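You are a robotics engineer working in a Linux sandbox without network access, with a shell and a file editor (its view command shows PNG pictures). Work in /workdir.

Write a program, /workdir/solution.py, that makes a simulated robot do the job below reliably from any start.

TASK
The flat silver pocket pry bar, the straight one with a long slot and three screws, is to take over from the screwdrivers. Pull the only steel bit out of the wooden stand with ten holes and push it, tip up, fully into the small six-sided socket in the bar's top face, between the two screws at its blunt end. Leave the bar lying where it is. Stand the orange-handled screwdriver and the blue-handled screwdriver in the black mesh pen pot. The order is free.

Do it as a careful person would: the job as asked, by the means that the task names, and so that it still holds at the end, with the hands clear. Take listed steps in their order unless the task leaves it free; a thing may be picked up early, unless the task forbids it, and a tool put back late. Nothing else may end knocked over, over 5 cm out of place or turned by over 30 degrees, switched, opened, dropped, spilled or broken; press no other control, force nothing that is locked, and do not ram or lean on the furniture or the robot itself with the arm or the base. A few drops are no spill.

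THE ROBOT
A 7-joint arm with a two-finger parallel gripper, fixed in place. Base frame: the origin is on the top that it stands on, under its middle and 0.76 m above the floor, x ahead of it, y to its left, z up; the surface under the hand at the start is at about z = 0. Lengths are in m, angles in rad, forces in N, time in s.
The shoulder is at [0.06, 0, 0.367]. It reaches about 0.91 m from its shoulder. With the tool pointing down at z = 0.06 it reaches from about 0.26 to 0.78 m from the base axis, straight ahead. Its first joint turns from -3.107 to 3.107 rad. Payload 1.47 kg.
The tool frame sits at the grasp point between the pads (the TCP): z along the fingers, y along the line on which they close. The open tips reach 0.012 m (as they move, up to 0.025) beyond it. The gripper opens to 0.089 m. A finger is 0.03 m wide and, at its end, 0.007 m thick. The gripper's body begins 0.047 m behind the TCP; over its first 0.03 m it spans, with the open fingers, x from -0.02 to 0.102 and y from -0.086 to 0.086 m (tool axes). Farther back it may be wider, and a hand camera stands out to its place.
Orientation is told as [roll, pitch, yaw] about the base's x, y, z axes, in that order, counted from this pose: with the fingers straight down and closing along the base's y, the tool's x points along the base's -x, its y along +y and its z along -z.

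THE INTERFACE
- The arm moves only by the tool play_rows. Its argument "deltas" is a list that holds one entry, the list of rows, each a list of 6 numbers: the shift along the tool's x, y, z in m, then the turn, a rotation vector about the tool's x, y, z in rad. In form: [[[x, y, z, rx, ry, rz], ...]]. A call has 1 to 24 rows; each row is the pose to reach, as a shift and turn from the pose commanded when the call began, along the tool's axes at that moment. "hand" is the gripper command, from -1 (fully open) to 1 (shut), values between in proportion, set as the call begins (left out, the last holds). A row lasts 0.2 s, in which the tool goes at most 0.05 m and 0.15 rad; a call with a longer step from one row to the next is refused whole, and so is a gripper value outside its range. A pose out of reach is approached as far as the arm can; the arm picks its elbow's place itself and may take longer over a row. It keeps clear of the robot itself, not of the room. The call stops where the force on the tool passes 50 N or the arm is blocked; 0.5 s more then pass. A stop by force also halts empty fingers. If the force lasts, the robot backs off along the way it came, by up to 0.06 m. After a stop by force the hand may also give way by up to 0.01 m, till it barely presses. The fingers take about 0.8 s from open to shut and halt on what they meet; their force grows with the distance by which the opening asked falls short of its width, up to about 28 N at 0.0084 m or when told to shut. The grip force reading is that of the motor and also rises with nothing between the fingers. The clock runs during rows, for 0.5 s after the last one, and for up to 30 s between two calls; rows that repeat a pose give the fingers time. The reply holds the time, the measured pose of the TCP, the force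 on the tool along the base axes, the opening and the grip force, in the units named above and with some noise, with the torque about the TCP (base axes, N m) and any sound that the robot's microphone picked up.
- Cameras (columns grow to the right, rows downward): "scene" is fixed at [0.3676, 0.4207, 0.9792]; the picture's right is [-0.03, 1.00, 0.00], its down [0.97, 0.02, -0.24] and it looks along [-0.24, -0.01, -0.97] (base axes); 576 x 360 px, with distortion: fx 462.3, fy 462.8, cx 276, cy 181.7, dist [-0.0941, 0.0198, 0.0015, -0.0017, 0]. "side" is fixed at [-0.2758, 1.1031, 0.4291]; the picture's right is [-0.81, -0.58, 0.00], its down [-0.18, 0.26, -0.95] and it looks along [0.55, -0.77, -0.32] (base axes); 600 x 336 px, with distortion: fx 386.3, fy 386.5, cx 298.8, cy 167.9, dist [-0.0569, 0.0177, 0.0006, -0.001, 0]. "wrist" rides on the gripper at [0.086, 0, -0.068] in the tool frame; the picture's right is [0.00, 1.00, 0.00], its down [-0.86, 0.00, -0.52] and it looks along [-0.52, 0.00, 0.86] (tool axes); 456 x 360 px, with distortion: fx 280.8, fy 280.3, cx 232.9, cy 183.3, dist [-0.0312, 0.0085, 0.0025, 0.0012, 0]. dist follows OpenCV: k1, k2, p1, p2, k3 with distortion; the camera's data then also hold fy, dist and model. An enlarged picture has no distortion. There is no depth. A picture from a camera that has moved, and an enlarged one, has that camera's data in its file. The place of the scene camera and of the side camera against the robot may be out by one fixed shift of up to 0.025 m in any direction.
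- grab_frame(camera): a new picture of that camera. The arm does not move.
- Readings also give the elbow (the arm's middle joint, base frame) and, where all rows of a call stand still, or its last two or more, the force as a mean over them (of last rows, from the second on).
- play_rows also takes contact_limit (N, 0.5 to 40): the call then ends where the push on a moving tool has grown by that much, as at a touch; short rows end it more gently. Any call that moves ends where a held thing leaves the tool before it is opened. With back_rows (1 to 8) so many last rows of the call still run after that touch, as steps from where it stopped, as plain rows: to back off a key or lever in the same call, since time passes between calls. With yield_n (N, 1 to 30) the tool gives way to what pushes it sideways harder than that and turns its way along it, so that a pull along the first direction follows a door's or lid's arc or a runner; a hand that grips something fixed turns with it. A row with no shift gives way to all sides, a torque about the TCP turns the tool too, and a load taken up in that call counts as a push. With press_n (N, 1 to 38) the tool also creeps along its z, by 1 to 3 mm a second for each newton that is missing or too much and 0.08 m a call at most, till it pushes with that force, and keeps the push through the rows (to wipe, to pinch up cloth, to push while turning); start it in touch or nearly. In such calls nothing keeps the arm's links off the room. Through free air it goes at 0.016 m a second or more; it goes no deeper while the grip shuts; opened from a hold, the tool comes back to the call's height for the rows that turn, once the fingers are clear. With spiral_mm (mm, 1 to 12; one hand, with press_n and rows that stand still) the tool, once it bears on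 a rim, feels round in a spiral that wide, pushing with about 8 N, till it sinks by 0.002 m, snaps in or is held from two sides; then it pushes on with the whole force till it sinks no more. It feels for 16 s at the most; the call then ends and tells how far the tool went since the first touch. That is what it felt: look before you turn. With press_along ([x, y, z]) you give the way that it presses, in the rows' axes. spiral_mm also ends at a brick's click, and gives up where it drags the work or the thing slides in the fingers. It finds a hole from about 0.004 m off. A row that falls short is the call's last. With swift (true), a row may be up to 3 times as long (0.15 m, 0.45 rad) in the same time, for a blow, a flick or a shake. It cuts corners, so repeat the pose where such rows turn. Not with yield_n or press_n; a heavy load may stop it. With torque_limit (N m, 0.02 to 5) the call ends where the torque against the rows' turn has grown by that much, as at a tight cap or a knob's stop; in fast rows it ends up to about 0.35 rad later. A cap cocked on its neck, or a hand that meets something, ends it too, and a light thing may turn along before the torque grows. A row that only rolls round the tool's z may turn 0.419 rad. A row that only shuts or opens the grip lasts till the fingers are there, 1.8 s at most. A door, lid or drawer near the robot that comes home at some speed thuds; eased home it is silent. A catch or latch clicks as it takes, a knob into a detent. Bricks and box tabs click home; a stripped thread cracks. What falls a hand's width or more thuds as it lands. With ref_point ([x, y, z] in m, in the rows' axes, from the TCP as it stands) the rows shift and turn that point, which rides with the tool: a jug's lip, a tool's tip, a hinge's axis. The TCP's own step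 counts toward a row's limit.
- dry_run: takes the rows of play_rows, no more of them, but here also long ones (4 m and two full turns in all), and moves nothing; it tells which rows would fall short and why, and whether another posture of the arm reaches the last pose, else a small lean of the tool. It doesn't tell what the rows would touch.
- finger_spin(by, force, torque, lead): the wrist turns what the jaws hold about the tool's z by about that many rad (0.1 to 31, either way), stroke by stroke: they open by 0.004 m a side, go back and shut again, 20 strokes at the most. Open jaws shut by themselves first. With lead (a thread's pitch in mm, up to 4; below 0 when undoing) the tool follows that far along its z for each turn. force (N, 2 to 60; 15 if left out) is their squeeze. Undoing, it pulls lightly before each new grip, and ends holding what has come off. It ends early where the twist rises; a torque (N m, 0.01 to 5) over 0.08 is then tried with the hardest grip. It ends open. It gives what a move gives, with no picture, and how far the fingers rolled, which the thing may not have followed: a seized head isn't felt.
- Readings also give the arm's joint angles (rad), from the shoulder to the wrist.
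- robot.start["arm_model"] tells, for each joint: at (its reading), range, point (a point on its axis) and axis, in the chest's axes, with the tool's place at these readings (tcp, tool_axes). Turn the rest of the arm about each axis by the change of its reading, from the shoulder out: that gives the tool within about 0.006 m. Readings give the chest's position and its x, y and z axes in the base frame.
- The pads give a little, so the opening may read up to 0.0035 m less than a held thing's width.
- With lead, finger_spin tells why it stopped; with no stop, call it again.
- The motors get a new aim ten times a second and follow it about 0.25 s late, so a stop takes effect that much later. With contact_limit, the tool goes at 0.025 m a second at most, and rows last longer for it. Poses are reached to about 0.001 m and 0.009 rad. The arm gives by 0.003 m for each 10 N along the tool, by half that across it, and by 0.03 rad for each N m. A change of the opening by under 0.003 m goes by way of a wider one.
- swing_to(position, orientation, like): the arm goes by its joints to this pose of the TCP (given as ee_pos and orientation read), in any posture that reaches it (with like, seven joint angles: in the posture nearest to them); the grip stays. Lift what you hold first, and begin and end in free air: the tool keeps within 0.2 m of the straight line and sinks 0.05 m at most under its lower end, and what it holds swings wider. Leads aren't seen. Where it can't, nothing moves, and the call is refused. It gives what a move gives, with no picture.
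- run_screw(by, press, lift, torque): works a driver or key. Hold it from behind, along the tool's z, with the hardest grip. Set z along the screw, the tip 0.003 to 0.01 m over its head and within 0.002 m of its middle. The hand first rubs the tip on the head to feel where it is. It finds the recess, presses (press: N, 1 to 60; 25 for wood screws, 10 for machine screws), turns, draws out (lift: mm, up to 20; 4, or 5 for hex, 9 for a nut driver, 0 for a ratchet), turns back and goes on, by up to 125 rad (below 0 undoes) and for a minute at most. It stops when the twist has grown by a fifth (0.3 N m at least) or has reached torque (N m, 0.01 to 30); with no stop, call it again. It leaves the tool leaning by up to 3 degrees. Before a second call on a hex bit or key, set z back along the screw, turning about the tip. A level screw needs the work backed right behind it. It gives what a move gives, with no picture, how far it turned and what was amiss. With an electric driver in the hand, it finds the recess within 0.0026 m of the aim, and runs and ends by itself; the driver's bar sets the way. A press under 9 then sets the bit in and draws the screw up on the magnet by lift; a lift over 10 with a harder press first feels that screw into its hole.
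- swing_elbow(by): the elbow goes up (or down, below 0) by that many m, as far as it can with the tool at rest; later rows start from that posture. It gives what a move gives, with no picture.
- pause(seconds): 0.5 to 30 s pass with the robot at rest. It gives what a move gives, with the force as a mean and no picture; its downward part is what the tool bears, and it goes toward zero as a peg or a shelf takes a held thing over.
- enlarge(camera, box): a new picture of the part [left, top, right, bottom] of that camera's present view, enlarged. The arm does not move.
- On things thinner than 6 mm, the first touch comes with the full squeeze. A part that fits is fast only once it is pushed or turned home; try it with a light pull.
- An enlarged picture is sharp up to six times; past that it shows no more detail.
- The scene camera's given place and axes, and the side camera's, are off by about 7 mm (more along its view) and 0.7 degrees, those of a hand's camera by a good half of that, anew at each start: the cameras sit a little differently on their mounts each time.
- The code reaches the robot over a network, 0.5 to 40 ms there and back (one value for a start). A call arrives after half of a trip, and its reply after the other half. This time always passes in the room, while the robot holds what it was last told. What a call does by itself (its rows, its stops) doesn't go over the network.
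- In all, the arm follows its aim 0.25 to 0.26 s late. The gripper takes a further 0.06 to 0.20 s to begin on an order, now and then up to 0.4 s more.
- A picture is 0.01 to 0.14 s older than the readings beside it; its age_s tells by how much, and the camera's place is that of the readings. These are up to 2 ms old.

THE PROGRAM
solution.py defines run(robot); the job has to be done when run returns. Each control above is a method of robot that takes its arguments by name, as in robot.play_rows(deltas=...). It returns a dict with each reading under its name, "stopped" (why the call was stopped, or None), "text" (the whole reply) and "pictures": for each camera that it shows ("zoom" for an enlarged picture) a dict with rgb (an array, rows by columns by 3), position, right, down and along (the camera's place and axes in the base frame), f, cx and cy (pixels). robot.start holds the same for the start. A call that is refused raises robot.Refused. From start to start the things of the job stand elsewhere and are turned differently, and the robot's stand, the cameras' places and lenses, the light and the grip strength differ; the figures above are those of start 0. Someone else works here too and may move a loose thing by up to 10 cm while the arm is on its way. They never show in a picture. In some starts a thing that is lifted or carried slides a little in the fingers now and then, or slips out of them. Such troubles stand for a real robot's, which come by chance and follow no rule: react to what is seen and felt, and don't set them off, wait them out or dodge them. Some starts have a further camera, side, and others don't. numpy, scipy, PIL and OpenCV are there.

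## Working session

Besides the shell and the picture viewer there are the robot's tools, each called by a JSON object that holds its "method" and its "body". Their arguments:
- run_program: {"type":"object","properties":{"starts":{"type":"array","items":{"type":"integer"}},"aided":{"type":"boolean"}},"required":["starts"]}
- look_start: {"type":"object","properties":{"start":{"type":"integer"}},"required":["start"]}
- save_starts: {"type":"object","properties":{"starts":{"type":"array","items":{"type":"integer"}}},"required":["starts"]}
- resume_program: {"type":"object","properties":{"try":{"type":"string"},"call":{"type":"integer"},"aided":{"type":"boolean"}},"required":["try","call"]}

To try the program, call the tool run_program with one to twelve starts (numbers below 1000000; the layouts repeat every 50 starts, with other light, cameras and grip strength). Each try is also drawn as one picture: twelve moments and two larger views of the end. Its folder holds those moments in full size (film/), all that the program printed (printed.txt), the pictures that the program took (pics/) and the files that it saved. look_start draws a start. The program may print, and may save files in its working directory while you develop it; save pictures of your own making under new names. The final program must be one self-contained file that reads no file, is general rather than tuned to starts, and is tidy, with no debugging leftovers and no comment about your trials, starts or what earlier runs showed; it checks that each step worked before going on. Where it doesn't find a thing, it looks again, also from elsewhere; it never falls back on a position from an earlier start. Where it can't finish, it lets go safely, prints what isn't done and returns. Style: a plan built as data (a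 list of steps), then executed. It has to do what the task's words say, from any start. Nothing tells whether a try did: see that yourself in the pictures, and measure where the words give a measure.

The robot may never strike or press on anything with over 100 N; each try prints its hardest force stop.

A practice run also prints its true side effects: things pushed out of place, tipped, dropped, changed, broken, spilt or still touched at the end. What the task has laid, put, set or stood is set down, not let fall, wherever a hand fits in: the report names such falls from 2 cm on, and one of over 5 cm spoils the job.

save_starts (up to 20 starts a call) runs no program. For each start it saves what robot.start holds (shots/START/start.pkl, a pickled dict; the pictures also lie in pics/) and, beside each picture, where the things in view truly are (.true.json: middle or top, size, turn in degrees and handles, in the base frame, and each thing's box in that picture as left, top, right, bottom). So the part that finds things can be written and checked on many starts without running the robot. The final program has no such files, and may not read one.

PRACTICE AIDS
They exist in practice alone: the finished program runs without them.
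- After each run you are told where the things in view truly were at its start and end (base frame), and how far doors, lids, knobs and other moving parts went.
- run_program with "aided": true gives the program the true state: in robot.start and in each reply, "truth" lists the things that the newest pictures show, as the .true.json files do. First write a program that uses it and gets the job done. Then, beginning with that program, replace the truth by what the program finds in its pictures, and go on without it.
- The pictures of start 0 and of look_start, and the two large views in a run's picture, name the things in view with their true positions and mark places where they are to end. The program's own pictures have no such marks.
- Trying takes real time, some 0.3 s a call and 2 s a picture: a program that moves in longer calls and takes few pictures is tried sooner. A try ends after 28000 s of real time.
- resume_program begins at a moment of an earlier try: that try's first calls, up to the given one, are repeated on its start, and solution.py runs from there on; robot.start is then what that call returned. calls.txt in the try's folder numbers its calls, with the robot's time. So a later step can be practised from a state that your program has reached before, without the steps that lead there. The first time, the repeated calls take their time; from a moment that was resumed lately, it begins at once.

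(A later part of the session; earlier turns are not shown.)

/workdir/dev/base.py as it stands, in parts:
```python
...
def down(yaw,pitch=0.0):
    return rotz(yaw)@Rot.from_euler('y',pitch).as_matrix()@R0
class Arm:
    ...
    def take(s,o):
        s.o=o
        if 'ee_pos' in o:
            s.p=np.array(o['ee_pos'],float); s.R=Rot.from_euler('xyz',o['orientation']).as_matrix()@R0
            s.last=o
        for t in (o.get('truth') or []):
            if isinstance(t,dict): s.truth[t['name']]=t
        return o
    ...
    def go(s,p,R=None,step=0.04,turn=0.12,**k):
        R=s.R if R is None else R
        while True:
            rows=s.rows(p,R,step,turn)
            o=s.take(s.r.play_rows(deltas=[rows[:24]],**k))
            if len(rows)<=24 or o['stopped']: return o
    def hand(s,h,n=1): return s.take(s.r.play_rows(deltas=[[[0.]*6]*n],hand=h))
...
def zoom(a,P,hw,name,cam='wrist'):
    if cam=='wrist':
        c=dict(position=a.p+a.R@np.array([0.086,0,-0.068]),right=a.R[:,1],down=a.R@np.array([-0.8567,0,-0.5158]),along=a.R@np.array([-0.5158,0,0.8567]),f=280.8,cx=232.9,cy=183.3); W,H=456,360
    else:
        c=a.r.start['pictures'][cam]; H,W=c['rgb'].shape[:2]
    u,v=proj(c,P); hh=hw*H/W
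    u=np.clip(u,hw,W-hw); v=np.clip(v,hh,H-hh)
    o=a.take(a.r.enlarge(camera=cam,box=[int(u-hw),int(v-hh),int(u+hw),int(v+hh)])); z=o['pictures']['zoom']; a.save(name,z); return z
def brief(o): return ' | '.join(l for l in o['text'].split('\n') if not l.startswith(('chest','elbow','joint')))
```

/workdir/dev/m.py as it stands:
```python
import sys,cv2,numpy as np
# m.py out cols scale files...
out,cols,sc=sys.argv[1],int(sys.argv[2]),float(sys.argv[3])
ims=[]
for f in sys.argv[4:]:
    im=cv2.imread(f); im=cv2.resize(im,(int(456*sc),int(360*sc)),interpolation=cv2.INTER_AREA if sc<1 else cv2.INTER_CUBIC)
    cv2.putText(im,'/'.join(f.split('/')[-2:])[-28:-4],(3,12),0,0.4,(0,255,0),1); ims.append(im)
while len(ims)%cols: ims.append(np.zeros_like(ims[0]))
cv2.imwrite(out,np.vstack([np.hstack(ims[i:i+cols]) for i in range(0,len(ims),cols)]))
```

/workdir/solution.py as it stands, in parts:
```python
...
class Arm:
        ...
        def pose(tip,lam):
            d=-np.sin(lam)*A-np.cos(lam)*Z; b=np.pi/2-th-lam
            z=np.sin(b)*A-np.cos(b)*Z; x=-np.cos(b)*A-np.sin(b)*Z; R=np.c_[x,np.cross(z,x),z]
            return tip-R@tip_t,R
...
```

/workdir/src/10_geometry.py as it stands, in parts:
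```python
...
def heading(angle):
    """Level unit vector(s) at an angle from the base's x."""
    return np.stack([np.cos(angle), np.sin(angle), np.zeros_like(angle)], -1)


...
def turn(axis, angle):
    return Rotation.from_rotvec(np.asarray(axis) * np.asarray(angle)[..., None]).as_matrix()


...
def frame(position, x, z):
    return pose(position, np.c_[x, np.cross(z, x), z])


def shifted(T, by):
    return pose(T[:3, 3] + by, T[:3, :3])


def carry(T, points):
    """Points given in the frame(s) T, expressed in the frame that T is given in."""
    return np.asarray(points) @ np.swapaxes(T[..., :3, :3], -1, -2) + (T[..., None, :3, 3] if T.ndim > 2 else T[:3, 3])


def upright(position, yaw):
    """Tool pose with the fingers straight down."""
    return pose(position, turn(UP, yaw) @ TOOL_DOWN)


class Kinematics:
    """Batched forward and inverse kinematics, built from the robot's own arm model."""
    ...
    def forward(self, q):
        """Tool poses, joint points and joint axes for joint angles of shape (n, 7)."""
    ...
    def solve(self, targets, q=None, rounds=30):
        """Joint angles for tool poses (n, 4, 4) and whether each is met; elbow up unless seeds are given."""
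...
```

```bash
cd /workdir; cat > dev/ex4.py <<'E'
def run(robot):
    a=Arm(robot); T=a.truth
    s=np.array(T['pry bar side socket']['top']); b=np.array(T['size fifteen star bit']['centre'])
    def topview(P,h,name,hw):
        R=down(0,0.542); a.go(np.array(P)+[0,0,h]-R@np.array([0.086,0,-0.068]),R); a.take(robot.pause(seconds=0.5)); zoom(a,P,hw,name)
    topview([0.215,0.55,0.009],0.2,'bar_top',125); topview([0.094,0.4,0.019],0.2,'stand_top',110); topview([0.149,0.638,0.0115],0.2,'cross_top',130)
    o=robot.dry_run(deltas=[[[0,0,-0.05,0,0,0],[0,0.5,0,0,0,0]]]); print({k:v for k,v in o.items()})
    o=robot.dry_run(deltas=[[[0,0,-0.05,0,0,0]]]); print({k:v for k,v in o.items()})
    a.go(b+[0,0,0.15],down(0),hand=0.65); a.go(b+[0,0,0.03])
    tgt=np.array([0.081,0.4,0.047])
    for i in range(4):
        a.go(tgt,down(0)); print('err',np.round((a.p-tgt)*1000,1),a.o['orientation'])
    o=a.go(tgt-[0,0,0.006],down(0),step=0.001,contact_limit=2); print('stand touch',a.p); a.take(robot.pause(seconds=0.5)); print(brief(a.o))
    a.go(a.p+[0,0,0.0006],down(0)); a.hand(1,5); print(brief(a.o)); z0=a.p[2]
    a.go(a.p+[0,0,0.03],step=0.004)
    R=down(np.radians(-2)); tgt=np.array([0.2166,0.6027,z0+0.002])
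    a.go(tgt+[0,0,0.02],R)
    for i in range(4):
        a.go(tgt,R); print('err',np.round((a.p-tgt)*1000,1),a.o['orientation'])
    zoom(a,a.p+a.R[:,2]*0.028,38,'in0')
    for i in range(16):
        a.take(robot.play_rows(deltas=[[[0,0,0.001,0,0,0]]*4])); print(i,a.p,a.o.get('mean force'),[l for l in a.o['text'].split('\n') if 'sound' in l or 'hear' in l])
        if a.o['mean force'][2]>22: break
    zoom(a,a.p+a.R[:,2]*0.028,38,'in1'); print(T['size fifteen star bit'])
    for i in range(14):
        a.take(robot.play_rows(deltas=[[[0,0,-0.001,0,0,0]]*4])); print(i,a.p,a.o.get('mean force'))
    zoom(a,a.p+a.R[:,2]*0.028,38,'in2'); print(T['size fifteen star bit'],T['pocket pry bar']); print(a.o.keys())
E
cat dev/base.py dev/ex4.py > solution.py
```

```text
(no output)
```

{"method": "run_program", "body": {"starts": [0], "aided": true}}

```text
start 0: the program ran to its end; ended at 70 s after 60 calls; force stops 0; side effects: bit t15 is still touched; picture: runs/006_start0/film.png
truly, at the start (base frame, m): size fifteen star bit middle [0.081, 0.4, 0.023], turned 0.0 degrees; pry bar side socket top [0.217, 0.603, 0.003], turned -92.0 degrees; cross screwdriver middle [0.149, 0.638, 0.011], turned 81.0 degrees; pen pot middle [0.306, 0.411, 0.049], turned 83.0 degrees; flat screwdriver middle [0.318, 0.696, 0.011], turned 60.0 degrees; bit stand middle [0.094, 0.4, 0.01], turned -90.0 degrees; cross bit middle [0.214, 0.526, 0.006], turned -92.0 degrees; pry bar cover plate middle [0.216, 0.562, 0.008], turned -92.0 degrees; pocket pry bar middle [0.215, 0.55, 0.004], turned -92.0 degrees; flat bit middle [0.216, 0.561, 0.006], turned -92.0 degrees
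truly, at the end (base frame, m): size fifteen star bit middle [0.217, 0.602, 0.019], turned -1.0 degrees; pry bar side socket top [0.208, 0.602, 0.003], turned -88.0 degrees; cross screwdriver middle [0.149, 0.638, 0.011], turned 81.0 degrees; pen pot middle [0.306, 0.411, 0.049], turned 83.0 degrees; flat screwdriver middle [0.318, 0.696, 0.011], turned 60.0 degrees; socket-end screw middle [0.208, 0.61, 0.007], turned -88.0 degrees; notch screw middle [0.21, 0.586, 0.007], turned -88.0 degrees; pry bar cover plate middle [0.21, 0.561, 0.008], turned -88.0 degrees; flat bit middle [0.21, 0.56, 0.006], turned -88.0 degrees; pocket pry bar middle [0.21, 0.549, 0.004], turned -88.0 degrees; cross bit middle [0.211, 0.525, 0.006], turned -88.0 degrees; tip-end screw middle [0.212, 0.5, 0.007], turned -88.0 degrees; bit stand middle [0.094, 0.4, 0.01], turned -90.0 degrees; bunch of keys middle [0.504, 0.59, 0.003], turned -60.0 degrees; wristwatch middle [0.484, 0.41, 0.005], turned -93.0 degrees; wallet middle [0.534, 0.72, 0.009], turned -83.0 degrees
st_force: [-0.1, 0.0, 0.9] | mean force: [-0.1, -0.44, 0.36] | wrist_torque: [0.0, -0.06, 0.02] | opening: 0.0156 | gripper_force: 0.0
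clock: 22.8 | ee_pos: [0.0813, 0.3998, 0.0448] | orientation: [-0.002, 0.006, -0.003] | wrist_force: [-0.7, 0.7, -0.6] | mean force: [-0.03, 0.03, 0.06] | wrist_torque: [0.0, -0.01, -0.01] | opening: 0.0057 | gripper_force: 27.4
err [-0.5  0.   1.6] [0.003, 0.002, -0.037]
err [-0.3 -0.2  1.6] [0.003, 0.003, -0.037]
err [-0.3 -0.1  1.6] [0.005, -0.002, -0.035]
err [0.7 0.8 1.4] [0.0, -0.002, -0.035]
0 [0.2177 0.6036 0.0481] [-1.23, -3.12, 11.19] []
1 [0.2192 0.6038 0.0476] [-0.45, -3.06, 11.67] []
2 [0.2193 0.6039 0.0476] [0.6, -3.35, 12.14] []
3 [0.2195 0.6041 0.0474] [0.41, -3.88, 13.92] []
4 [0.2198 0.6044 0.0473] [0.14, -4.93, 15.7] []
5 [0.2202 0.6046 0.047 ] [0.34, -5.09, 16.85] []
6 [0.2202 0.6046 0.047 ] [0.76, -5.24, 18.22] []
7 [0.2207 0.605  0.0467] [0.52, -5.45, 19.47] []
8 [0.2211 0.6052 0.0465] [0.15, -5.65, 19.85] []
9 [0.2227 0.6046 0.0416] [2.49, -3.31, 16.11] []
10 [0.2228 0.6046 0.0414] [3.09, -2.1, 14.1] []
11 [0.2229 0.6047 0.0412] [3.18, -2.77, 15.42] []
12 [0.2227 0.6046 0.0409] [3.12, -3.28, 15.88] []
13 [0.2228 0.6047 0.0407] [2.86, -4.02, 17.39] []
14 [0.223  0.6048 0.0405] [2.41, -5.37, 19.49] []
15 [0.2237 0.6051 0.0384] [3.62, -4.17, 18.1] []
{'name': 'size fifteen star bit', 'centre': [0.222, 0.605, 0.017], 'size': [0.025, 0.007, 0.006], 'yaw': 0.0, 'tilt': 93, 'foot_top_z': [0.006, 0.027]}
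0 [0.2237 0.6051 0.0383] [3.87, -3.15, 16.02]
1 [0.2236 0.605  0.0383] [4.06, -2.38, 13.76]
2 [0.2236 0.605  0.0383] [4.17, -2.12, 13.75]
3 [0.2235 0.605  0.0383] [4.51, -1.11, 12.0]
4 [0.222  0.6045 0.0384] [3.41, 0.4, 9.25]
5 [0.2215 0.6042 0.0384] [2.55, 1.28, 7.72]
6 [0.2204 0.6035 0.0385] [1.64, 0.29, 7.15]
7 [0.22   0.6032 0.0386] [2.07, 1.04, 5.25]
8 [0.2195 0.603  0.0385] [1.1, 1.43, 4.37]
9 [0.2189 0.6026 0.0384] [1.02, 1.1, 3.53]
10 [0.218  0.602  0.0387] [0.87, 0.95, 2.16]
11 [0.2179 0.6019 0.0387] [-0.56, 0.06, 1.13]
12 [0.2181 0.6019 0.0394] [-0.16, 0.01, 0.13]
13 [0.2181 0.6018 0.0405] [-0.04, 0.01, 0.05]
{'name': 'size fifteen star bit', 'centre': [0.217, 0.602, 0.019], 'size': [0.025, 0.007, 0.006], 'yaw': -1.0, 'tilt': 92, 'foot_top_z': [0.009, 0.029]} {'name': 'pocket pry bar', 'centre': [0.21, 0.549, 0.004], 'size': [0.156, 0.018, 0.007], 'yaw': -88.0, 'tilt': 0, 'foot_top_z': [0.0, 0.007]}
dict_keys(['stopped', 'text', '5.97 times; it has an f, cx and cy of its own', 'truth', 'pictures'])
```

```bash
cd /workdir; d=$(ls -d runs/* | tail -1); head -32 $d/printed.txt | cut -c1-420; python3 - <<'E'
import pickle,numpy as np,cv2,glob
d=sorted(glob.glob('runs/*'))[-1]
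def ortho(c,C,yaw,L,W,res):
    X,Y=np.meshgrid(np.arange(-L,L,res),-np.arange(-W,W,res)); t=np.array([np.cos(yaw),np.sin(yaw),0]); n=np.array([-t[1],t[0],0])
    P=np.array(C)+X[...,None]*t+Y[...,None]*n-c['position']; z=P@c['along']
    im=cv2.remap(c['rgb'][...,::-1].copy(),(c['cx']+c['f']*(P@c['right'])/z).astype('f'),(c['cy']+c['f']*(P@c['down'])/z).astype('f'),cv2.INTER_CUBIC)
    im=(255*(im/255.)**0.7).astype(np.uint8)
    for k in range(-9,10):
        u=int((L+k*0.01)/res); cv2.line(im,(u,0),(u,8),(0,255,0)); cv2.putText(im,str(k*10),(u-8,20),0,0.35,(0,255,0)); im[::6,u]=(0,200,0)
    for k in range(-3,4):
        v=int((W-k*0.01)/res)
        if 0<=v<len(im): im[v,::6]=(0,200,0)
    return im
ims=[ortho(pickle.load(open(f'{d}/{n}.pkl','rb'))['pic'],C,np.radians(y),0.095,W,0.000125) for n,C,y,W in (('bar_top',[0.215,0.55,0.0095],88,0.018),('cross_top',[0.149,0.638,0.0115],81,0.02),('stand_top',[0.094,0.4,0.019],90,0.034))]
cv2.imwrite('dev/v.png',np.vstack(ims))
E
```

```text
{'stopped': None, 'text': 'would fall short: row 2 (row 2: the arm is stretched; short by 0.473 m and 0.0 rad; no clear posture reaches the last pose from here)', 'would fall short': 'row 2 (row 2: the arm is stretched; short by 0.473 m and 0.0 rad; no clear posture reaches the last pose from here)', 'truth': [{'name': 'size fifteen star bit', 'centre': [0.081, 0.4, 0.023], 'size': [0.025, 0.007, 0.006], 'yaw': 0.0, 
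{'stopped': None, 'text': 'every row is in reach', 'every row is in reach': '', 'truth': [{'name': 'size fifteen star bit', 'centre': [0.081, 0.4, 0.023], 'size': [0.025, 0.007, 0.006], 'yaw': 0.0, 'tilt': 90, 'foot_top_z': [0.01, 0.035]}, {'name': 'pry bar side socket', 'top': [0.217, 0.603, 0.003], 'size': [0.007, 0.007], 'yaw': -92.0}, {'name': 'cross screwdriver', 'centre': [0.149, 0.638, 0.011], 'size': [0.172, 
err [ 0.5 -0.1  0.5] [0.0, -0.002, -0.004]
err [0.4 0.  0.4] [0.0, -0.002, 0.005]
err [-0.6 -0.1 -0.8] [-0.002, -0.002, -0.004]
err [ 0.5 -0.2  0.4] [0.0, -0.002, -0.004]
stand touch [0.0811 0.4    0.0442]
clock: 20.0 | ee_pos: [0.0811, 0.4, 0.0442] | orientation: [0.0, -0.002, 0.005] | wrist_force: [-0.1, 0.0, 0.9] | mean force: [-0.1, -0.44, 0.36] | wrist_torque: [0.0, -0.06, 0.02] | opening: 0.0156 | gripper_force: 0.0
clock: 22.8 | ee_pos: [0.0813, 0.3998, 0.0448] | orientation: [-0.002, 0.006, -0.003] | wrist_force: [-0.7, 0.7, -0.6] | mean force: [-0.03, 0.03, 0.06] | wrist_torque: [0.0, -0.01, -0.01] | opening: 0.0057 | gripper_force: 27.4
err [-0.5  0.   1.6] [0.003, 0.002, -0.037]
err [-0.3 -0.2  1.6] [0.003, 0.003, -0.037]
err [-0.3 -0.1  1.6] [0.005, -0.002, -0.035]
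err [0.7 0.8 1.4] [0.0, -0.002, -0.035]
0 [0.2177 0.6036 0.0481] [-1.23, -3.12, 11.19] []
1 [0.2192 0.6038 0.0476] [-0.45, -3.06, 11.67] []
2 [0.2193 0.6039 0.0476] [0.6, -3.35, 12.14] []
3 [0.2195 0.6041 0.0474] [0.41, -3.88, 13.92] []
4 [0.2198 0.6044 0.0473] [0.14, -4.93, 15.7] []
5 [0.2202 0.6046 0.047 ] [0.34, -5.09, 16.85] []
6 [0.2202 0.6046 0.047 ] [0.76, -5.24, 18.22] []
7 [0.2207 0.605  0.0467] [0.52, -5.45, 19.47] []
8 [0.2211 0.6052 0.0465] [0.15, -5.65, 19.85] []
9 [0.2227 0.6046 0.0416] [2.49, -3.31, 16.11] []
10 [0.2228 0.6046 0.0414] [3.09, -2.1, 14.1] []
11 [0.2229 0.6047 0.0412] [3.18, -2.77, 15.42] []
12 [0.2227 0.6046 0.0409] [3.12, -3.28, 15.88] []
13 [0.2228 0.6047 0.0407] [2.86, -4.02, 17.39] []
14 [0.223  0.6048 0.0405] [2.41, -5.37, 19.49] []
15 [0.2237 0.6051 0.0384] [3.62, -4.17, 18.1] []
{'name': 'size fifteen star bit', 'centre': [0.222, 0.605, 0.017], 'size': [0.025, 0.007, 0.006], 'yaw': 0.0, 'tilt': 93, 'foot_top_z': [0.006, 0.027]}
0 [0.2237 0.6051 0.0383] [3.87, -3.15, 16.02]
1 [0.2236 0.605  0.0383] [4.06, -2.38, 13.76]
```

View /workdir/dev/v.png

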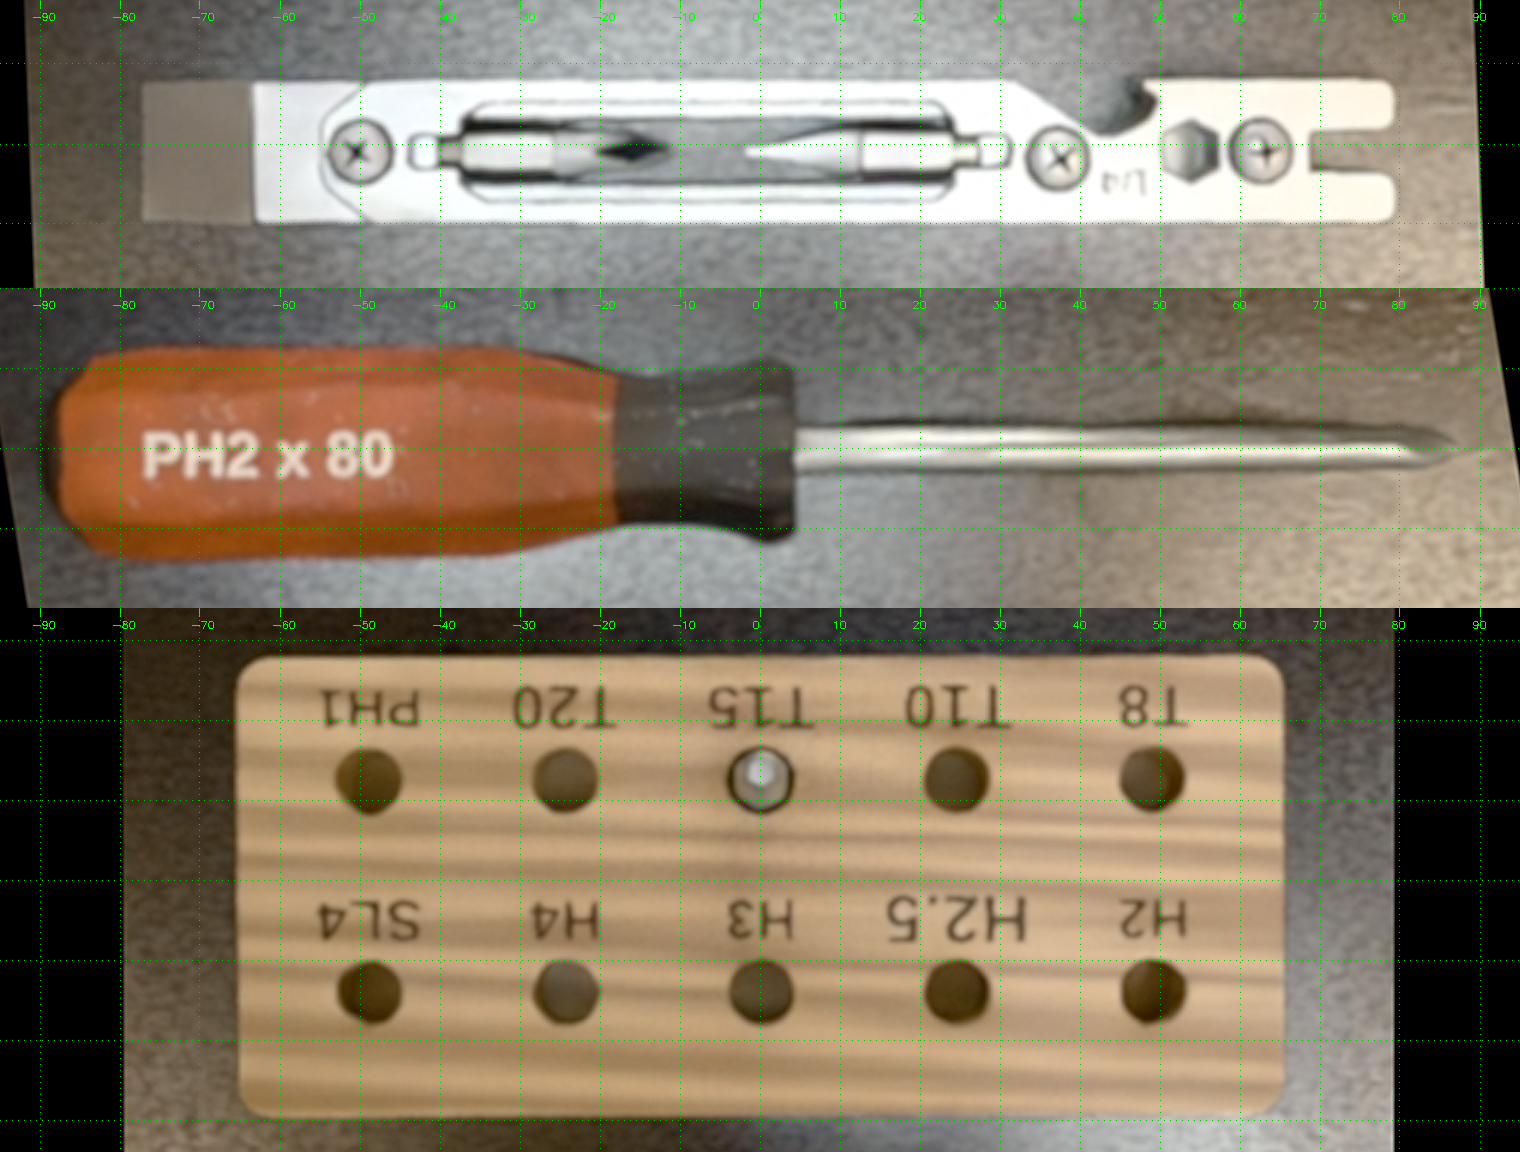

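```bash
cd /workdir; d=$(ls -d runs/* | tail -1); python3 dev/m.py dev/v.png 4 0.9 runs/004_start0/bit6.png $d/in[0-2].png
```

```text
(no output)
```

View /workdir/dev/v.png

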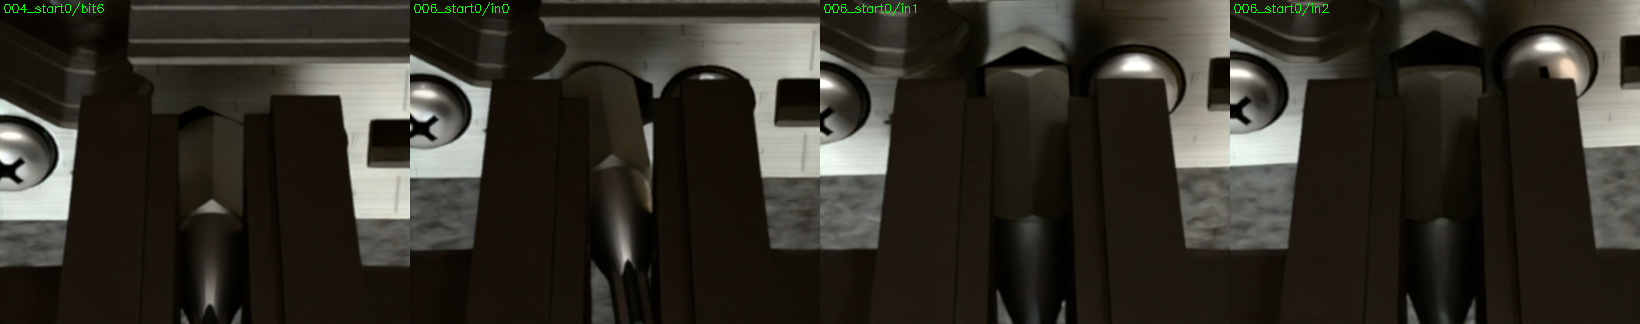

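```bash
cd /workdir; cat > dev/ex5.py <<'E'
def run(robot):
    a=Arm(robot); T=a.truth
    tgt=np.array([0.2,0.56,0.14]); R=down(0.3)
    a.go(tgt+[0,0,0.05],R); a.go(tgt,R)
    def rel(d): 
        a.take(robot.play_rows(deltas=[[list(map(float,np.r_[a.R.T@np.array(d),0,0,0]))]])); return np.round((a.p-tgt)*1000,1).tolist()
    for ax in (0,1):
        for sg in (1,-1):
            d=np.zeros(3); d[ax]=sg*0.0002
            print(ax,sg,[rel(d) for i in range(10)])
    print('still',[rel([0,0,0]) for i in range(5)])
    print('down',[rel([0,0,-0.001]) for i in range(10)])
    rng=np.random.default_rng(0)
    for gain in (1.0,0.5):
      for k in range(3):
        tgt=np.array([0.2,0.56,0.14])+rng.normal(size=3)*[0.03,0.03,0]; a.go(tgt+[0,0,0.02],R); a.go(tgt,R)
        print(gain,[rel((tgt-a.p)*[gain,gain,0])[:2] for i in range(8)])
    for k in range(3):
        tgt=np.array([0.2,0.56,0.14])+rng.normal(size=3)*[0.03,0.03,0]; a.go(tgt+[0,0,0.02],R); a.go(tgt,R)
        print('desc',[rel((tgt-a.p)*[1,1,0]+[0,0,-0.001])[:2] for i in range(8)])
E
cat dev/base.py dev/ex5.py > solution.py
```

```text
(no output)
```

{"method": "run_program", "body": {"starts": [0]}}

```text
start 0: the program ran to its end; ended at 112 s after 147 calls; force stops 0; side effects: none; picture: runs/007_start0/film.png
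truly, at the start (base frame, m): size fifteen star bit middle [0.081, 0.4, 0.023], turned 0.0 degrees; pry bar side socket top [0.217, 0.603, 0.003], turned -92.0 degrees; cross screwdriver middle [0.149, 0.638, 0.011], turned 81.0 degrees; pen pot middle [0.306, 0.411, 0.049], turned 83.0 degrees; flat screwdriver middle [0.318, 0.696, 0.011], turned 60.0 degrees; bit stand middle [0.094, 0.4, 0.01], turned -90.0 degrees; cross bit middle [0.214, 0.526, 0.006], turned -92.0 degrees; pry bar cover plate middle [0.216, 0.562, 0.008], turned -92.0 degrees; pocket pry bar middle [0.215, 0.55, 0.004], turned -92.0 degrees; flat bit middle [0.216, 0.561, 0.006], turned -92.0 degrees
truly, at the end (base frame, m): pry bar side socket top [0.217, 0.603, 0.003], turned -92.0 degrees; cross screwdriver middle [0.149, 0.638, 0.011], turned 81.0 degrees; pen pot middle [0.306, 0.411, 0.049], turned 83.0 degrees; flat screwdriver middle [0.318, 0.696, 0.011], turned 60.0 degrees; pry bar cover plate middle [0.216, 0.562, 0.008], turned -92.0 degrees; notch screw middle [0.217, 0.586, 0.007], turned -92.0 degrees; flat bit middle [0.216, 0.561, 0.006], turned -92.0 degrees; pocket pry bar middle [0.215, 0.55, 0.004], turned -92.0 degrees; socket-end screw middle [0.217, 0.611, 0.007], turned -92.0 degrees; cross bit middle [0.214, 0.526, 0.006], turned -92.0 degrees; tip-end screw middle [0.213, 0.501, 0.007], turned -92.0 degrees; bit stand middle [0.094, 0.4, 0.01], turned -90.0 degrees; bunch of keys middle [0.504, 0.59, 0.003], turned -60.0 degrees; wristwatch middle [0.484, 0.41, 0.005], turned -93.0 degrees; wallet middle [0.534, 0.72, 0.009], turned -83.0 degrees; coin middle [0.589, 0.565, 0.001], turned -90.0 degrees
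0 1 [[1.5, -1.6, -1.1], [1.5, -1.6, -1.0], [1.4, -1.6, -1.0], [1.5, -1.6, -1.0], [2.6, -1.6, -1.2], [2.4, -2.3, -1.3], [2.3, -2.3, -1.6], [2.3, -2.3, -1.5], [2.3, -2.3, -1.5], [3.5, -2.2, -1.6]]
0 -1 [[3.4, -2.2, -1.6], [3.4, -2.2, -1.6], [2.2, -2.2, -1.6], [2.3, -2.3, -1.6], [2.3, -2.3, -1.6], [1.6, -2.3, -1.5], [1.7, -2.3, -1.4], [1.7, -2.3, -1.5], [1.7, -2.3, -1.5], [0.3, -2.4, -1.6]]
1 1 [[0.3, -2.4, -1.5], [0.3, -2.4, -1.5], [0.1, -1.3, -1.8], [0.2, -1.3, -1.7], [1.6, -1.4, -0.6], [1.5, -1.4, -0.8], [1.6, -0.4, -0.8], [1.6, -0.4, -0.9], [1.6, -0.4, -0.8], [1.6, -0.4, -0.8]]
1 -1 [[1.6, -0.4, -0.8], [1.6, -0.4, -0.8], [1.6, -0.4, -0.8], [1.4, -1.6, -2.3], [1.3, -1.0, -1.4], [1.3, -1.0, -1.4], [1.6, -1.6, -1.2], [1.5, -1.7, -1.5], [1.5, -1.7, -1.5], [1.3, -2.5, -1.5]]
still [[1.3, -2.6, -1.5], [1.3, -2.6, -1.5], [1.3, -2.6, -1.5], [1.3, -2.6, -1.5], [1.3, -2.6, -1.5]]
down [[1.3, -2.4, -2.8], [1.3, -2.6, -3.9], [0.9, -2.4, -4.2], [0.6, -2.4, -5.3], [0.6, -2.5, -6.4], [0.7, -2.3, -7.6], [0.7, -2.5, -8.7], [0.5, -2.5, -9.7], [0.6, -2.5, -10.4], [0.5, -2.6, -11.7]]
1.0 [[0.7, -0.1], [-0.4, -0.1], [-0.2, -0.1], [-0.3, -0.1], [0.1, -0.1], [0.0, -0.1], [0.1, -0.1], [0.0, -0.1]]
1.0 [[0.5, 0.5], [0.2, 0.1], [0.2, 0.2], [-0.7, -0.5], [-0.4, 0.4], [0.8, -0.6], [-0.2, 0.7], [-0.1, 0.7]]
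1.0 [[-0.3, -0.5], [-0.1, 0.1], [-0.2, 0.1], [0.9, 0.3], [-0.1, 0.2], [-0.0, 0.2], [0.1, 0.2], [-0.1, -0.7]]
0.5 [[-0.0, 0.2], [-0.0, 0.2], [-0.0, 0.2], [-0.0, 0.2], [-0.0, 0.2], [-0.0, 0.2], [-0.0, -0.6], [0.1, -0.6]]
0.5 [[-0.5, 0.5], [-0.6, 0.5], [0.6, -0.3], [0.5, -0.2], [0.5, -0.2], [-1.1, -0.0], [0.2, -0.0], [0.1, -0.0]]
0.5 [[-0.1, 0.1], [-0.1, 0.1], [-0.1, 0.1], [-0.1, 0.2], [-0.1, 0.2], [-0.1, -0.3], [-0.0, -0.5], [-0.0, -0.5]]
desc [[-0.2, 0.1], [-0.3, 0.3], [0.7, -0.7], [-0.3, 0.4], [0.8, 0.3], [-0.3, -0.6], [-0.3, 0.4], [0.8, -0.8]]
desc [[0.9, -0.1], [-0.2, -0.0], [-0.2, 0.1], [-0.1, 0.1], [-0.1, 0.2], [1.0, 0.1], [-0.4, -0.0], [-0.2, -0.2]]
desc [[-0.5, -1.0], [-0.2, 0.5], [0.6, -0.4], [-0.3, 0.6], [-0.1, 0.2], [-0.5, 0.3], [0.3, -0.2], [-0.2, -0.2]]
```

```bash
cd /workdir; d=$(ls -d runs/* | tail -1); cat $d/printed.txt | tr -d ' ' | head -9
```

```text
01[[1.5,-1.6,-1.1],[1.5,-1.6,-1.0],[1.4,-1.6,-1.0],[1.5,-1.6,-1.0],[2.6,-1.6,-1.2],[2.4,-2.3,-1.3],[2.3,-2.3,-1.6],[2.3,-2.3,-1.5],[2.3,-2.3,-1.5],[3.5,-2.2,-1.6]]
0-1[[3.4,-2.2,-1.6],[3.4,-2.2,-1.6],[2.2,-2.2,-1.6],[2.3,-2.3,-1.6],[2.3,-2.3,-1.6],[1.6,-2.3,-1.5],[1.7,-2.3,-1.4],[1.7,-2.3,-1.5],[1.7,-2.3,-1.5],[0.3,-2.4,-1.6]]
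11[[0.3,-2.4,-1.5],[0.3,-2.4,-1.5],[0.1,-1.3,-1.8],[0.2,-1.3,-1.7],[1.6,-1.4,-0.6],[1.5,-1.4,-0.8],[1.6,-0.4,-0.8],[1.6,-0.4,-0.9],[1.6,-0.4,-0.8],[1.6,-0.4,-0.8]]
1-1[[1.6,-0.4,-0.8],[1.6,-0.4,-0.8],[1.6,-0.4,-0.8],[1.4,-1.6,-2.3],[1.3,-1.0,-1.4],[1.3,-1.0,-1.4],[1.6,-1.6,-1.2],[1.5,-1.7,-1.5],[1.5,-1.7,-1.5],[1.3,-2.5,-1.5]]
still[[1.3,-2.6,-1.5],[1.3,-2.6,-1.5],[1.3,-2.6,-1.5],[1.3,-2.6,-1.5],[1.3,-2.6,-1.5]]
down[[1.3,-2.4,-2.8],[1.3,-2.6,-3.9],[0.9,-2.4,-4.2],[0.6,-2.4,-5.3],[0.6,-2.5,-6.4],[0.7,-2.3,-7.6],[0.7,-2.5,-8.7],[0.5,-2.5,-9.7],[0.6,-2.5,-10.4],[0.5,-2.6,-11.7]]
1.0[[0.7,-0.1],[-0.4,-0.1],[-0.2,-0.1],[-0.3,-0.1],[0.1,-0.1],[0.0,-0.1],[0.1,-0.1],[0.0,-0.1]]
1.0[[0.5,0.5],[0.2,0.1],[0.2,0.2],[-0.7,-0.5],[-0.4,0.4],[0.8,-0.6],[-0.2,0.7],[-0.1,0.7]]
1.0[[-0.3,-0.5],[-0.1,0.1],[-0.2,0.1],[0.9,0.3],[-0.1,0.2],[-0.0,0.2],[0.1,0.2],[-0.1,-0.7]]
```

```bash
cd /workdir; cat > src/00_head.py <<'E'
"""Seat the steel bit in the pry bar's socket and stand the two screwdrivers in the pen pot.

Things are found by matching their outlines in top-down maps made from the cameras' pictures: roughly with
the scene camera, then closely with the wrist camera. Hand poses are chosen from many candidates by reach
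and clearance. The job is the list of steps in PLAN; every step is checked and, if need be, done again.
Lengths are in m, angles in rad, forces in N.
"""
from collections import namedtuple
from itertools import product

import cv2
import numpy as np
from scipy.optimize import least_squares
from scipy.spatial.distance import cdist
from scipy.spatial.transform import Rotation

# The hand and the arm.
FULL_OPEN = 0.089
FINGER_REACH = 0.025        # finger tips beyond the TCP, with the jaws nearly shut
FINGER_HALF_WIDTH = 0.015
STRETCHED = 0.5             # elbow angle below which the arm counts as fully stretched

# The things of the job.
STAND_TOP = 0.019
STAND_HOLES = np.array([(0.024 * i, y, 0.0) for i in range(-2, 3) for y in (0.0125, -0.0135)])
BIT_LENGTH = 0.025
BIT_SUNK = 0.009            # depth of the stand's holes
BAR_TOP = 0.0095
SOCKET = np.array([0.053, 0.0, 0.0])
SOCKET_MOUTH = 0.0077       # across flats
SOCKET_FLOOR = 0.0028
DRIVER_AXIS = 0.0115        # height of a lying screwdriver's axis
DRIVER_TIP = 0.086          # from its middle
DRIVER_PROFILE = np.array([(-0.086, 0.008), (-0.081, 0.0125), (-0.033, 0.0128), (-0.017, 0.0092), (-0.007, 0.009),
                           (0.002, 0.011), (0.006, 0.011), (0.0061, 0.003), (0.086, 0.003)])
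POT_HEIGHT = 0.098
POT_RADIUS = 0.04
POT_FLOOR = 0.006


class Snag(Exception):
    """Something did not work out as intended; the step may be tried again."""


E
cat > src/20_arm.py <<'E'


class Arm:
    """The robot's controls, in terms of tool poses in the base frame."""

    def __init__(self, robot):
        self.robot = robot
        self.model = Kinematics(robot.start)
        self.note(robot.start)

    def note(self, reply):
        self.reply = reply
        self.pose = pose(reply["ee_pos"], Rotation.from_euler("xyz", reply["orientation"]).as_matrix() @ TOOL_DOWN)
        self.joints = np.array(reply["joint angles"])
        self.opening = reply["opening"]

    def play(self, rows, **options):
        self.note(self.robot.play_rows(deltas=[np.asarray(rows, float).tolist()], **options))

    def offset(self, target):
        relative = np.linalg.inv(self.pose) @ target
        return np.r_[relative[:3, 3], Rotation.from_matrix(relative[:3, :3]).as_rotvec()]

    def move(self, target, step=0.02, **options):
        """Straight to a pose, by rows of at most `step`; tells whether the move was stopped."""
        for _ in range(8):
            whole = self.offset(target)
            count = int(max(np.linalg.norm(whole[:3]) / step, np.linalg.norm(whole[3:]) / 0.1)) + 1
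            self.play([whole * (i + 1) / count for i in range(min(count, 24))], **options)
            if self.reply["stopped"] or count <= 24:
                break
        return bool(self.reply["stopped"])

    def reach(self, target, step=0.02, **options):
        """A move that has to arrive."""
        self.move(target, step, **options)
        if np.linalg.norm(self.offset(target)[:3]) > 0.005:
            raise Snag("a move ended short: %s" % (self.reply["stopped"] or "out of reach"))

    def touch(self, target, step=0.001, force=2.5):
        """Feel toward a pose; tells whether something was touched."""
        return self.move(target, step, contact_limit=force)

    def aim(self, point, goal, within, tries=10):
        """Bring a point that rides with the tool over a goal; the joints move in small steps, so this may take a few tries."""
        for _ in range(tries):
            miss = (goal - carry(self.pose, point)) * [1, 1, 0]
            if np.linalg.norm(miss) < within:
                return
            self.play([np.r_[miss @ self.pose[:3, :3], 0, 0, 0]])

    def rise(self, by, step=0.02):
        self.move(shifted(self.pose, by * UP), step)

    def grip(self, width):
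        self.play(np.zeros((3, 6)), hand=float(np.clip(1 - 2 * width / FULL_OPEN, -1, 1)))
        if width > 0 and abs(self.opening - width) > 0.004 or width <= 0:
            self.play(np.zeros((3, 6)))

    def rest(self, seconds=0.5):
        """Stand still; gives the mean force on the tool."""
        self.note(self.robot.pause(seconds=seconds))
        return np.array(self.reply.get("mean force", self.reply["wrist_force"]))

    def can_follow(self, poses):
        reply = self.robot.dry_run(deltas=[[self.offset(T).tolist() for T in poses]])
        return "would fall short" not in reply["text"]

    def swing(self, joints):
        """By the joints to a posture, in pieces short enough to keep the tool near a straight line."""
        start = self.joints
        pieces = int(np.abs((joints - start) * [1, 1, 1, 1, 0.7, 0.7, 0.3]).max() / 0.9) + 1
        for i in range(pieces):
            q = start + (joints - start) * (i + 1) / pieces
            T = self.model.forward(q[None])[0][0]
            angles = Rotation.from_matrix(T[:3, :3] @ TOOL_DOWN).as_euler("xyz")
            self.note(self.robot.swing_to(position=T[:3, 3].tolist(), orientation=angles.tolist(), like=q.tolist()))
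            if self.reply["stopped"]:
                raise Snag("a swing was stopped: %s" % self.reply["stopped"])


def balls(points, radius):
    points = np.atleast_2d(points)
    return np.c_[points, np.broadcast_to(radius, len(points))]


def placed(T, spheres):
    return np.c_[carry(T, spheres[:, :3]), spheres[:, 3]]


def ring(radius, z, count):
    return heading(np.linspace(0, 2 * np.pi, count, endpoint=False)) * radius + z * UP


def driver_radius(x):
    return np.interp(x, *DRIVER_PROFILE.T)


def hand_balls(opening):
    """The hand as spheres in the tool frame: (fingers, everything behind them)."""
    y = opening / 2
    fingers = [(x, s * (y + r), z, r) for s in (-1, 1) for x in (-0.011, 0, 0.011)
               for z, r in ((0.021, 0.004), (0.01, 0.005), (-0.003, 0.006), (-0.016, 0.007))]
    body = [(0, s * out, z, r) for s in (-1, 1)
            for out, z, r in ((y + 0.016, -0.03, 0.017), (0.7 * y + 0.032, -0.055, 0.02), (0.025, -0.075, 0.026),
                              (0.015, -0.115, 0.038))]
    body += [(0, 0, -0.16, 0.045), (0, 0, -0.22, 0.05), (0.086, 0, -0.072, 0.026), (0.06, 0, -0.115, 0.02)]
    return np.array(fingers), np.array(body)


_along = np.linspace(-0.078, 0.083, 15)
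DRIVER_BALLS = balls(np.outer(_along, [1, 0, 0]), driver_radius(_along))
BULK = {
    "stand": np.vstack([balls(STAND_HOLES * [1.05, 1.1, 1] - 0.008 * UP, 0.014), balls(STAND_HOLES + 0.011 * UP, 0.005)]),
    "bar": np.vstack([balls([(x, 0, -0.005) for x in np.linspace(-0.07, 0.07, 13)], 0.009), balls(SOCKET + 0.013 * UP, 0.006)]),
    "pot": balls(np.vstack([ring(POT_RADIUS - 0.002, z, 28) for z in (-0.002, -0.025, -0.05)]), 0.002),
    "orange": DRIVER_BALLS,
    "blue": DRIVER_BALLS,
}
MOUNT = np.vstack([
    balls([(x, y, 0.05) for x in np.linspace(-0.09, 0.09, 5) for y in np.linspace(-0.09, 0.17, 6)], 0.06),
    balls([(-0.105, 0.17, z) for z in np.arange(0.1, 0.95, 0.05)], 0.045),
    balls([(0.06, 0.0, z) for z in (0.15, 0.22, 0.29, 0.36)], 0.075),
])


class Planner:
    """Chooses among hand paths by reach and clearance, and takes the arm to their starts."""

    def __init__(self, arm, things):
        self.arm, self.things = arm, things
        self.load = np.zeros((0, 4))    # what the hand holds, as spheres in the tool frame

    def obstacles(self, without=()):
        return np.vstack([MOUNT] + [placed(T, BULK[name]) for name, T in self.things.items() if name not in without])

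    def clearance(self, q, opening, without=(), floor=None):
        """Least gap to the known things for each posture. All but the fingers also keep above the table's clutter."""
        T, points, _ = self.arm.model.forward(q)
        fingers, body = hand_balls(opening)
        front = np.vstack([fingers, self.load])
        forearm = [points[:, 3] + (points[:, 5] - points[:, 3]) * t for t in (0.4, 0.7, 1.0)]
        centres = np.concatenate([carry(T, front[:, :3]), carry(T, body[:, :3]), np.stack(forearm, 1)], 1)
        radii = np.r_[front[:, 3], body[:, 3], [0.05] * 3]
        lowest = np.r_[[-1.0 if floor is None else floor] * len(front), [0.025] * len(body), [0.09] * 3]
        gaps = centres[..., 2] - radii - lowest
        others = self.obstacles(without)
        for i in range(len(radii)):
            gaps[:, i] = np.minimum(gaps[:, i], (cdist(centres[:, i], others[:, :3]) - others[:, 3]).min(1) - radii[i])
        return gaps.min(1)

    def rank(self, paths, costs, opening, without=(), margin=0.003, comfort=0.02):
        """(index, first posture) of the paths that can be followed, best first."""
        paths, costs = np.array(paths), np.array(costs, float)
        alive = np.arange(len(paths))
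        gap, strain = np.full(len(paths), comfort), np.zeros(len(paths))
        q = first = None
        for k in range(paths.shape[1]):
            if not len(alive):
                return []
            before = q
            q, good = self.arm.model.solve(paths[alive, k], q, 30 if q is None else 10)
            first = q if first is None else first
            for posture in [q] if before is None else [q, (q + before) / 2]:
                gap[alive] = np.minimum(gap[alive], self.clearance(posture, opening, without))
            awkward = (np.maximum(0.8 - q[:, 3], 0) + np.maximum(q[:, 3] - 2.7, 0) + np.maximum(np.abs(q[:, 6]) - 2.7, 0)
                       + np.maximum(np.abs(q[:, 5] - 0.9) - 0.9, 0) + 0.2 * np.abs(q[:, 2]) + 0.1 * np.abs(q[:, 4]))
            strain[alive] = np.maximum(strain[alive], awkward)
            good &= gap[alive] > margin
            alive, q = alive[good], q[good]
        total = (costs[alive] + 1.5 * strain[alive] + 2 * (1 - gap[alive] / comfort)
                 + 0.06 * np.linalg.norm(first[alive] - self.arm.joints, axis=1))
        return [(alive[i], first[alive[i]]) for i in np.argsort(total)]

    def route(self, goal):
        """Postures on the way to a goal: direct if that is clear, else with the arm lifted about its shoulder."""
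        start, opening = self.arm.joints, self.arm.opening
        lift = np.array([0, -1.0, 0, 0, 0, 0, 0])
        floor = 0.06 if np.linalg.norm(goal - start) > 0.5 else None
        needed = min(0.02, self.clearance(np.array([start, goal]), opening, floor=floor).min() - 0.002)
        for a, b in sorted(product((0, 0.15, 0.3, 0.5), repeat=2), key=lambda ab: sum(ab) + np.count_nonzero(ab)):
            stops = [start + a * lift] * (a > 0) + [goal + b * lift] * (b > 0) + [goal]
            way = np.vstack([np.linspace(p, q, 16) for p, q in zip([start] + stops, stops)])
            if self.clearance(way, opening, floor=floor).min() > needed:
                return stops
        return None

    def go(self, paths, costs, opening, what, **limits):
        """Take the arm to the start of the best path that can be followed; gives that path's index."""
        for index, q in self.rank(paths, costs, opening, **limits)[:8]:
            stops = self.route(q)
            if stops is None:
                continue
            try:
                for stop in stops:
                    self.arm.swing(stop)
            except self.arm.robot.Refused:
                continue
            if len(paths[index]) == 1 or self.arm.can_follow(paths[index][1:]):
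                return index
        raise Snag("no clear way to %s" % what)
E
cat > dev/ex6.py <<'E'

import pickle
def tru(o,T):
    for t in o.get('truth') or []: T[t['name']]=t
def run(robot):
    arm=Arm(robot); T={}; tru(robot.start,T); things={}; P=Planner(arm,things); n=[0]
    s=T['pry bar side socket']; a=np.radians(s['yaw']+92); S=np.array(s['top'])
    bit=S+turn(UP,a)@np.array([-0.136,-0.203,0]); bit[2]=0.035
    pot=T['pen pot']['centre']; things['pot']=pose([pot[0],pot[1],POT_HEIGHT],np.eye(3))
    def shot(name,box=(190,190,276,300)):
        o=robot.enlarge(camera='wrist',box=list(box)); tru(o,T); z=o['pictures']['zoom']
        pickle.dump(dict(pic=z,T=arm.pose,truth=o['truth']),open(name+'.pkl','wb')); cv2.imwrite(name+'.png',z['rgb'][...,::-1])
        b=T.get('size fifteen star bit'); 
        if b: print(name,'t=%.1f'%arm.reply['clock'],'open',arm.opening,'in hand',np.round((np.array(b['centre'])-arm.pose[:3,3])@arm.pose[:3,:3]*1000),b['foot_top_z'],b['tilt'],arm.reply['stopped'])
    arm.grip(0.018)
    yaws=a+np.arange(6)*np.pi/3
    paths=[[upright(bit+[0,0,0.12],y),upright(bit+[0,0,0.04],y),upright(bit+[0,0,0.009],y)] for y in yaws]
    i=P.go(paths,np.zeros(6),0.018,'bit'); y=yaws[i]
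    arm.reach(paths[i][1]); shot('a0')
    bit[:2]=T['size fifteen star bit']['centre'][:2]
    arm.reach(upright(bit+[0,0,0.013],y),0.01); arm.aim(np.array([0,0,0.025]),bit,0.0004); arm.touch(shifted(arm.pose,-0.008*UP)); arm.rise(0.0006); arm.grip(0); arm.rest(); shot('b0',(180,205,286,289))
    box=(180,205,286,289)
    arm.rise(0.02,0.004); shot('b1',box)
    arm.rise(0.06); shot('b2',box)
    for k in range(3):
        if arm.opening<0.003: break
        arm.move(upright([S[0],S[1],0.125],y),0.015); shot('c%d'%(2*k),box)
        arm.move(upright([bit[0],bit[1],0.125],y),0.015); shot('c%d'%(2*k+1),box)
    shot('d',(0,0,456,360))
    print('END',T.get('size fifteen star bit'))
E
cat src/[0-2]*.py dev/ex6.py > solution.py
```

```text
(no output)
```

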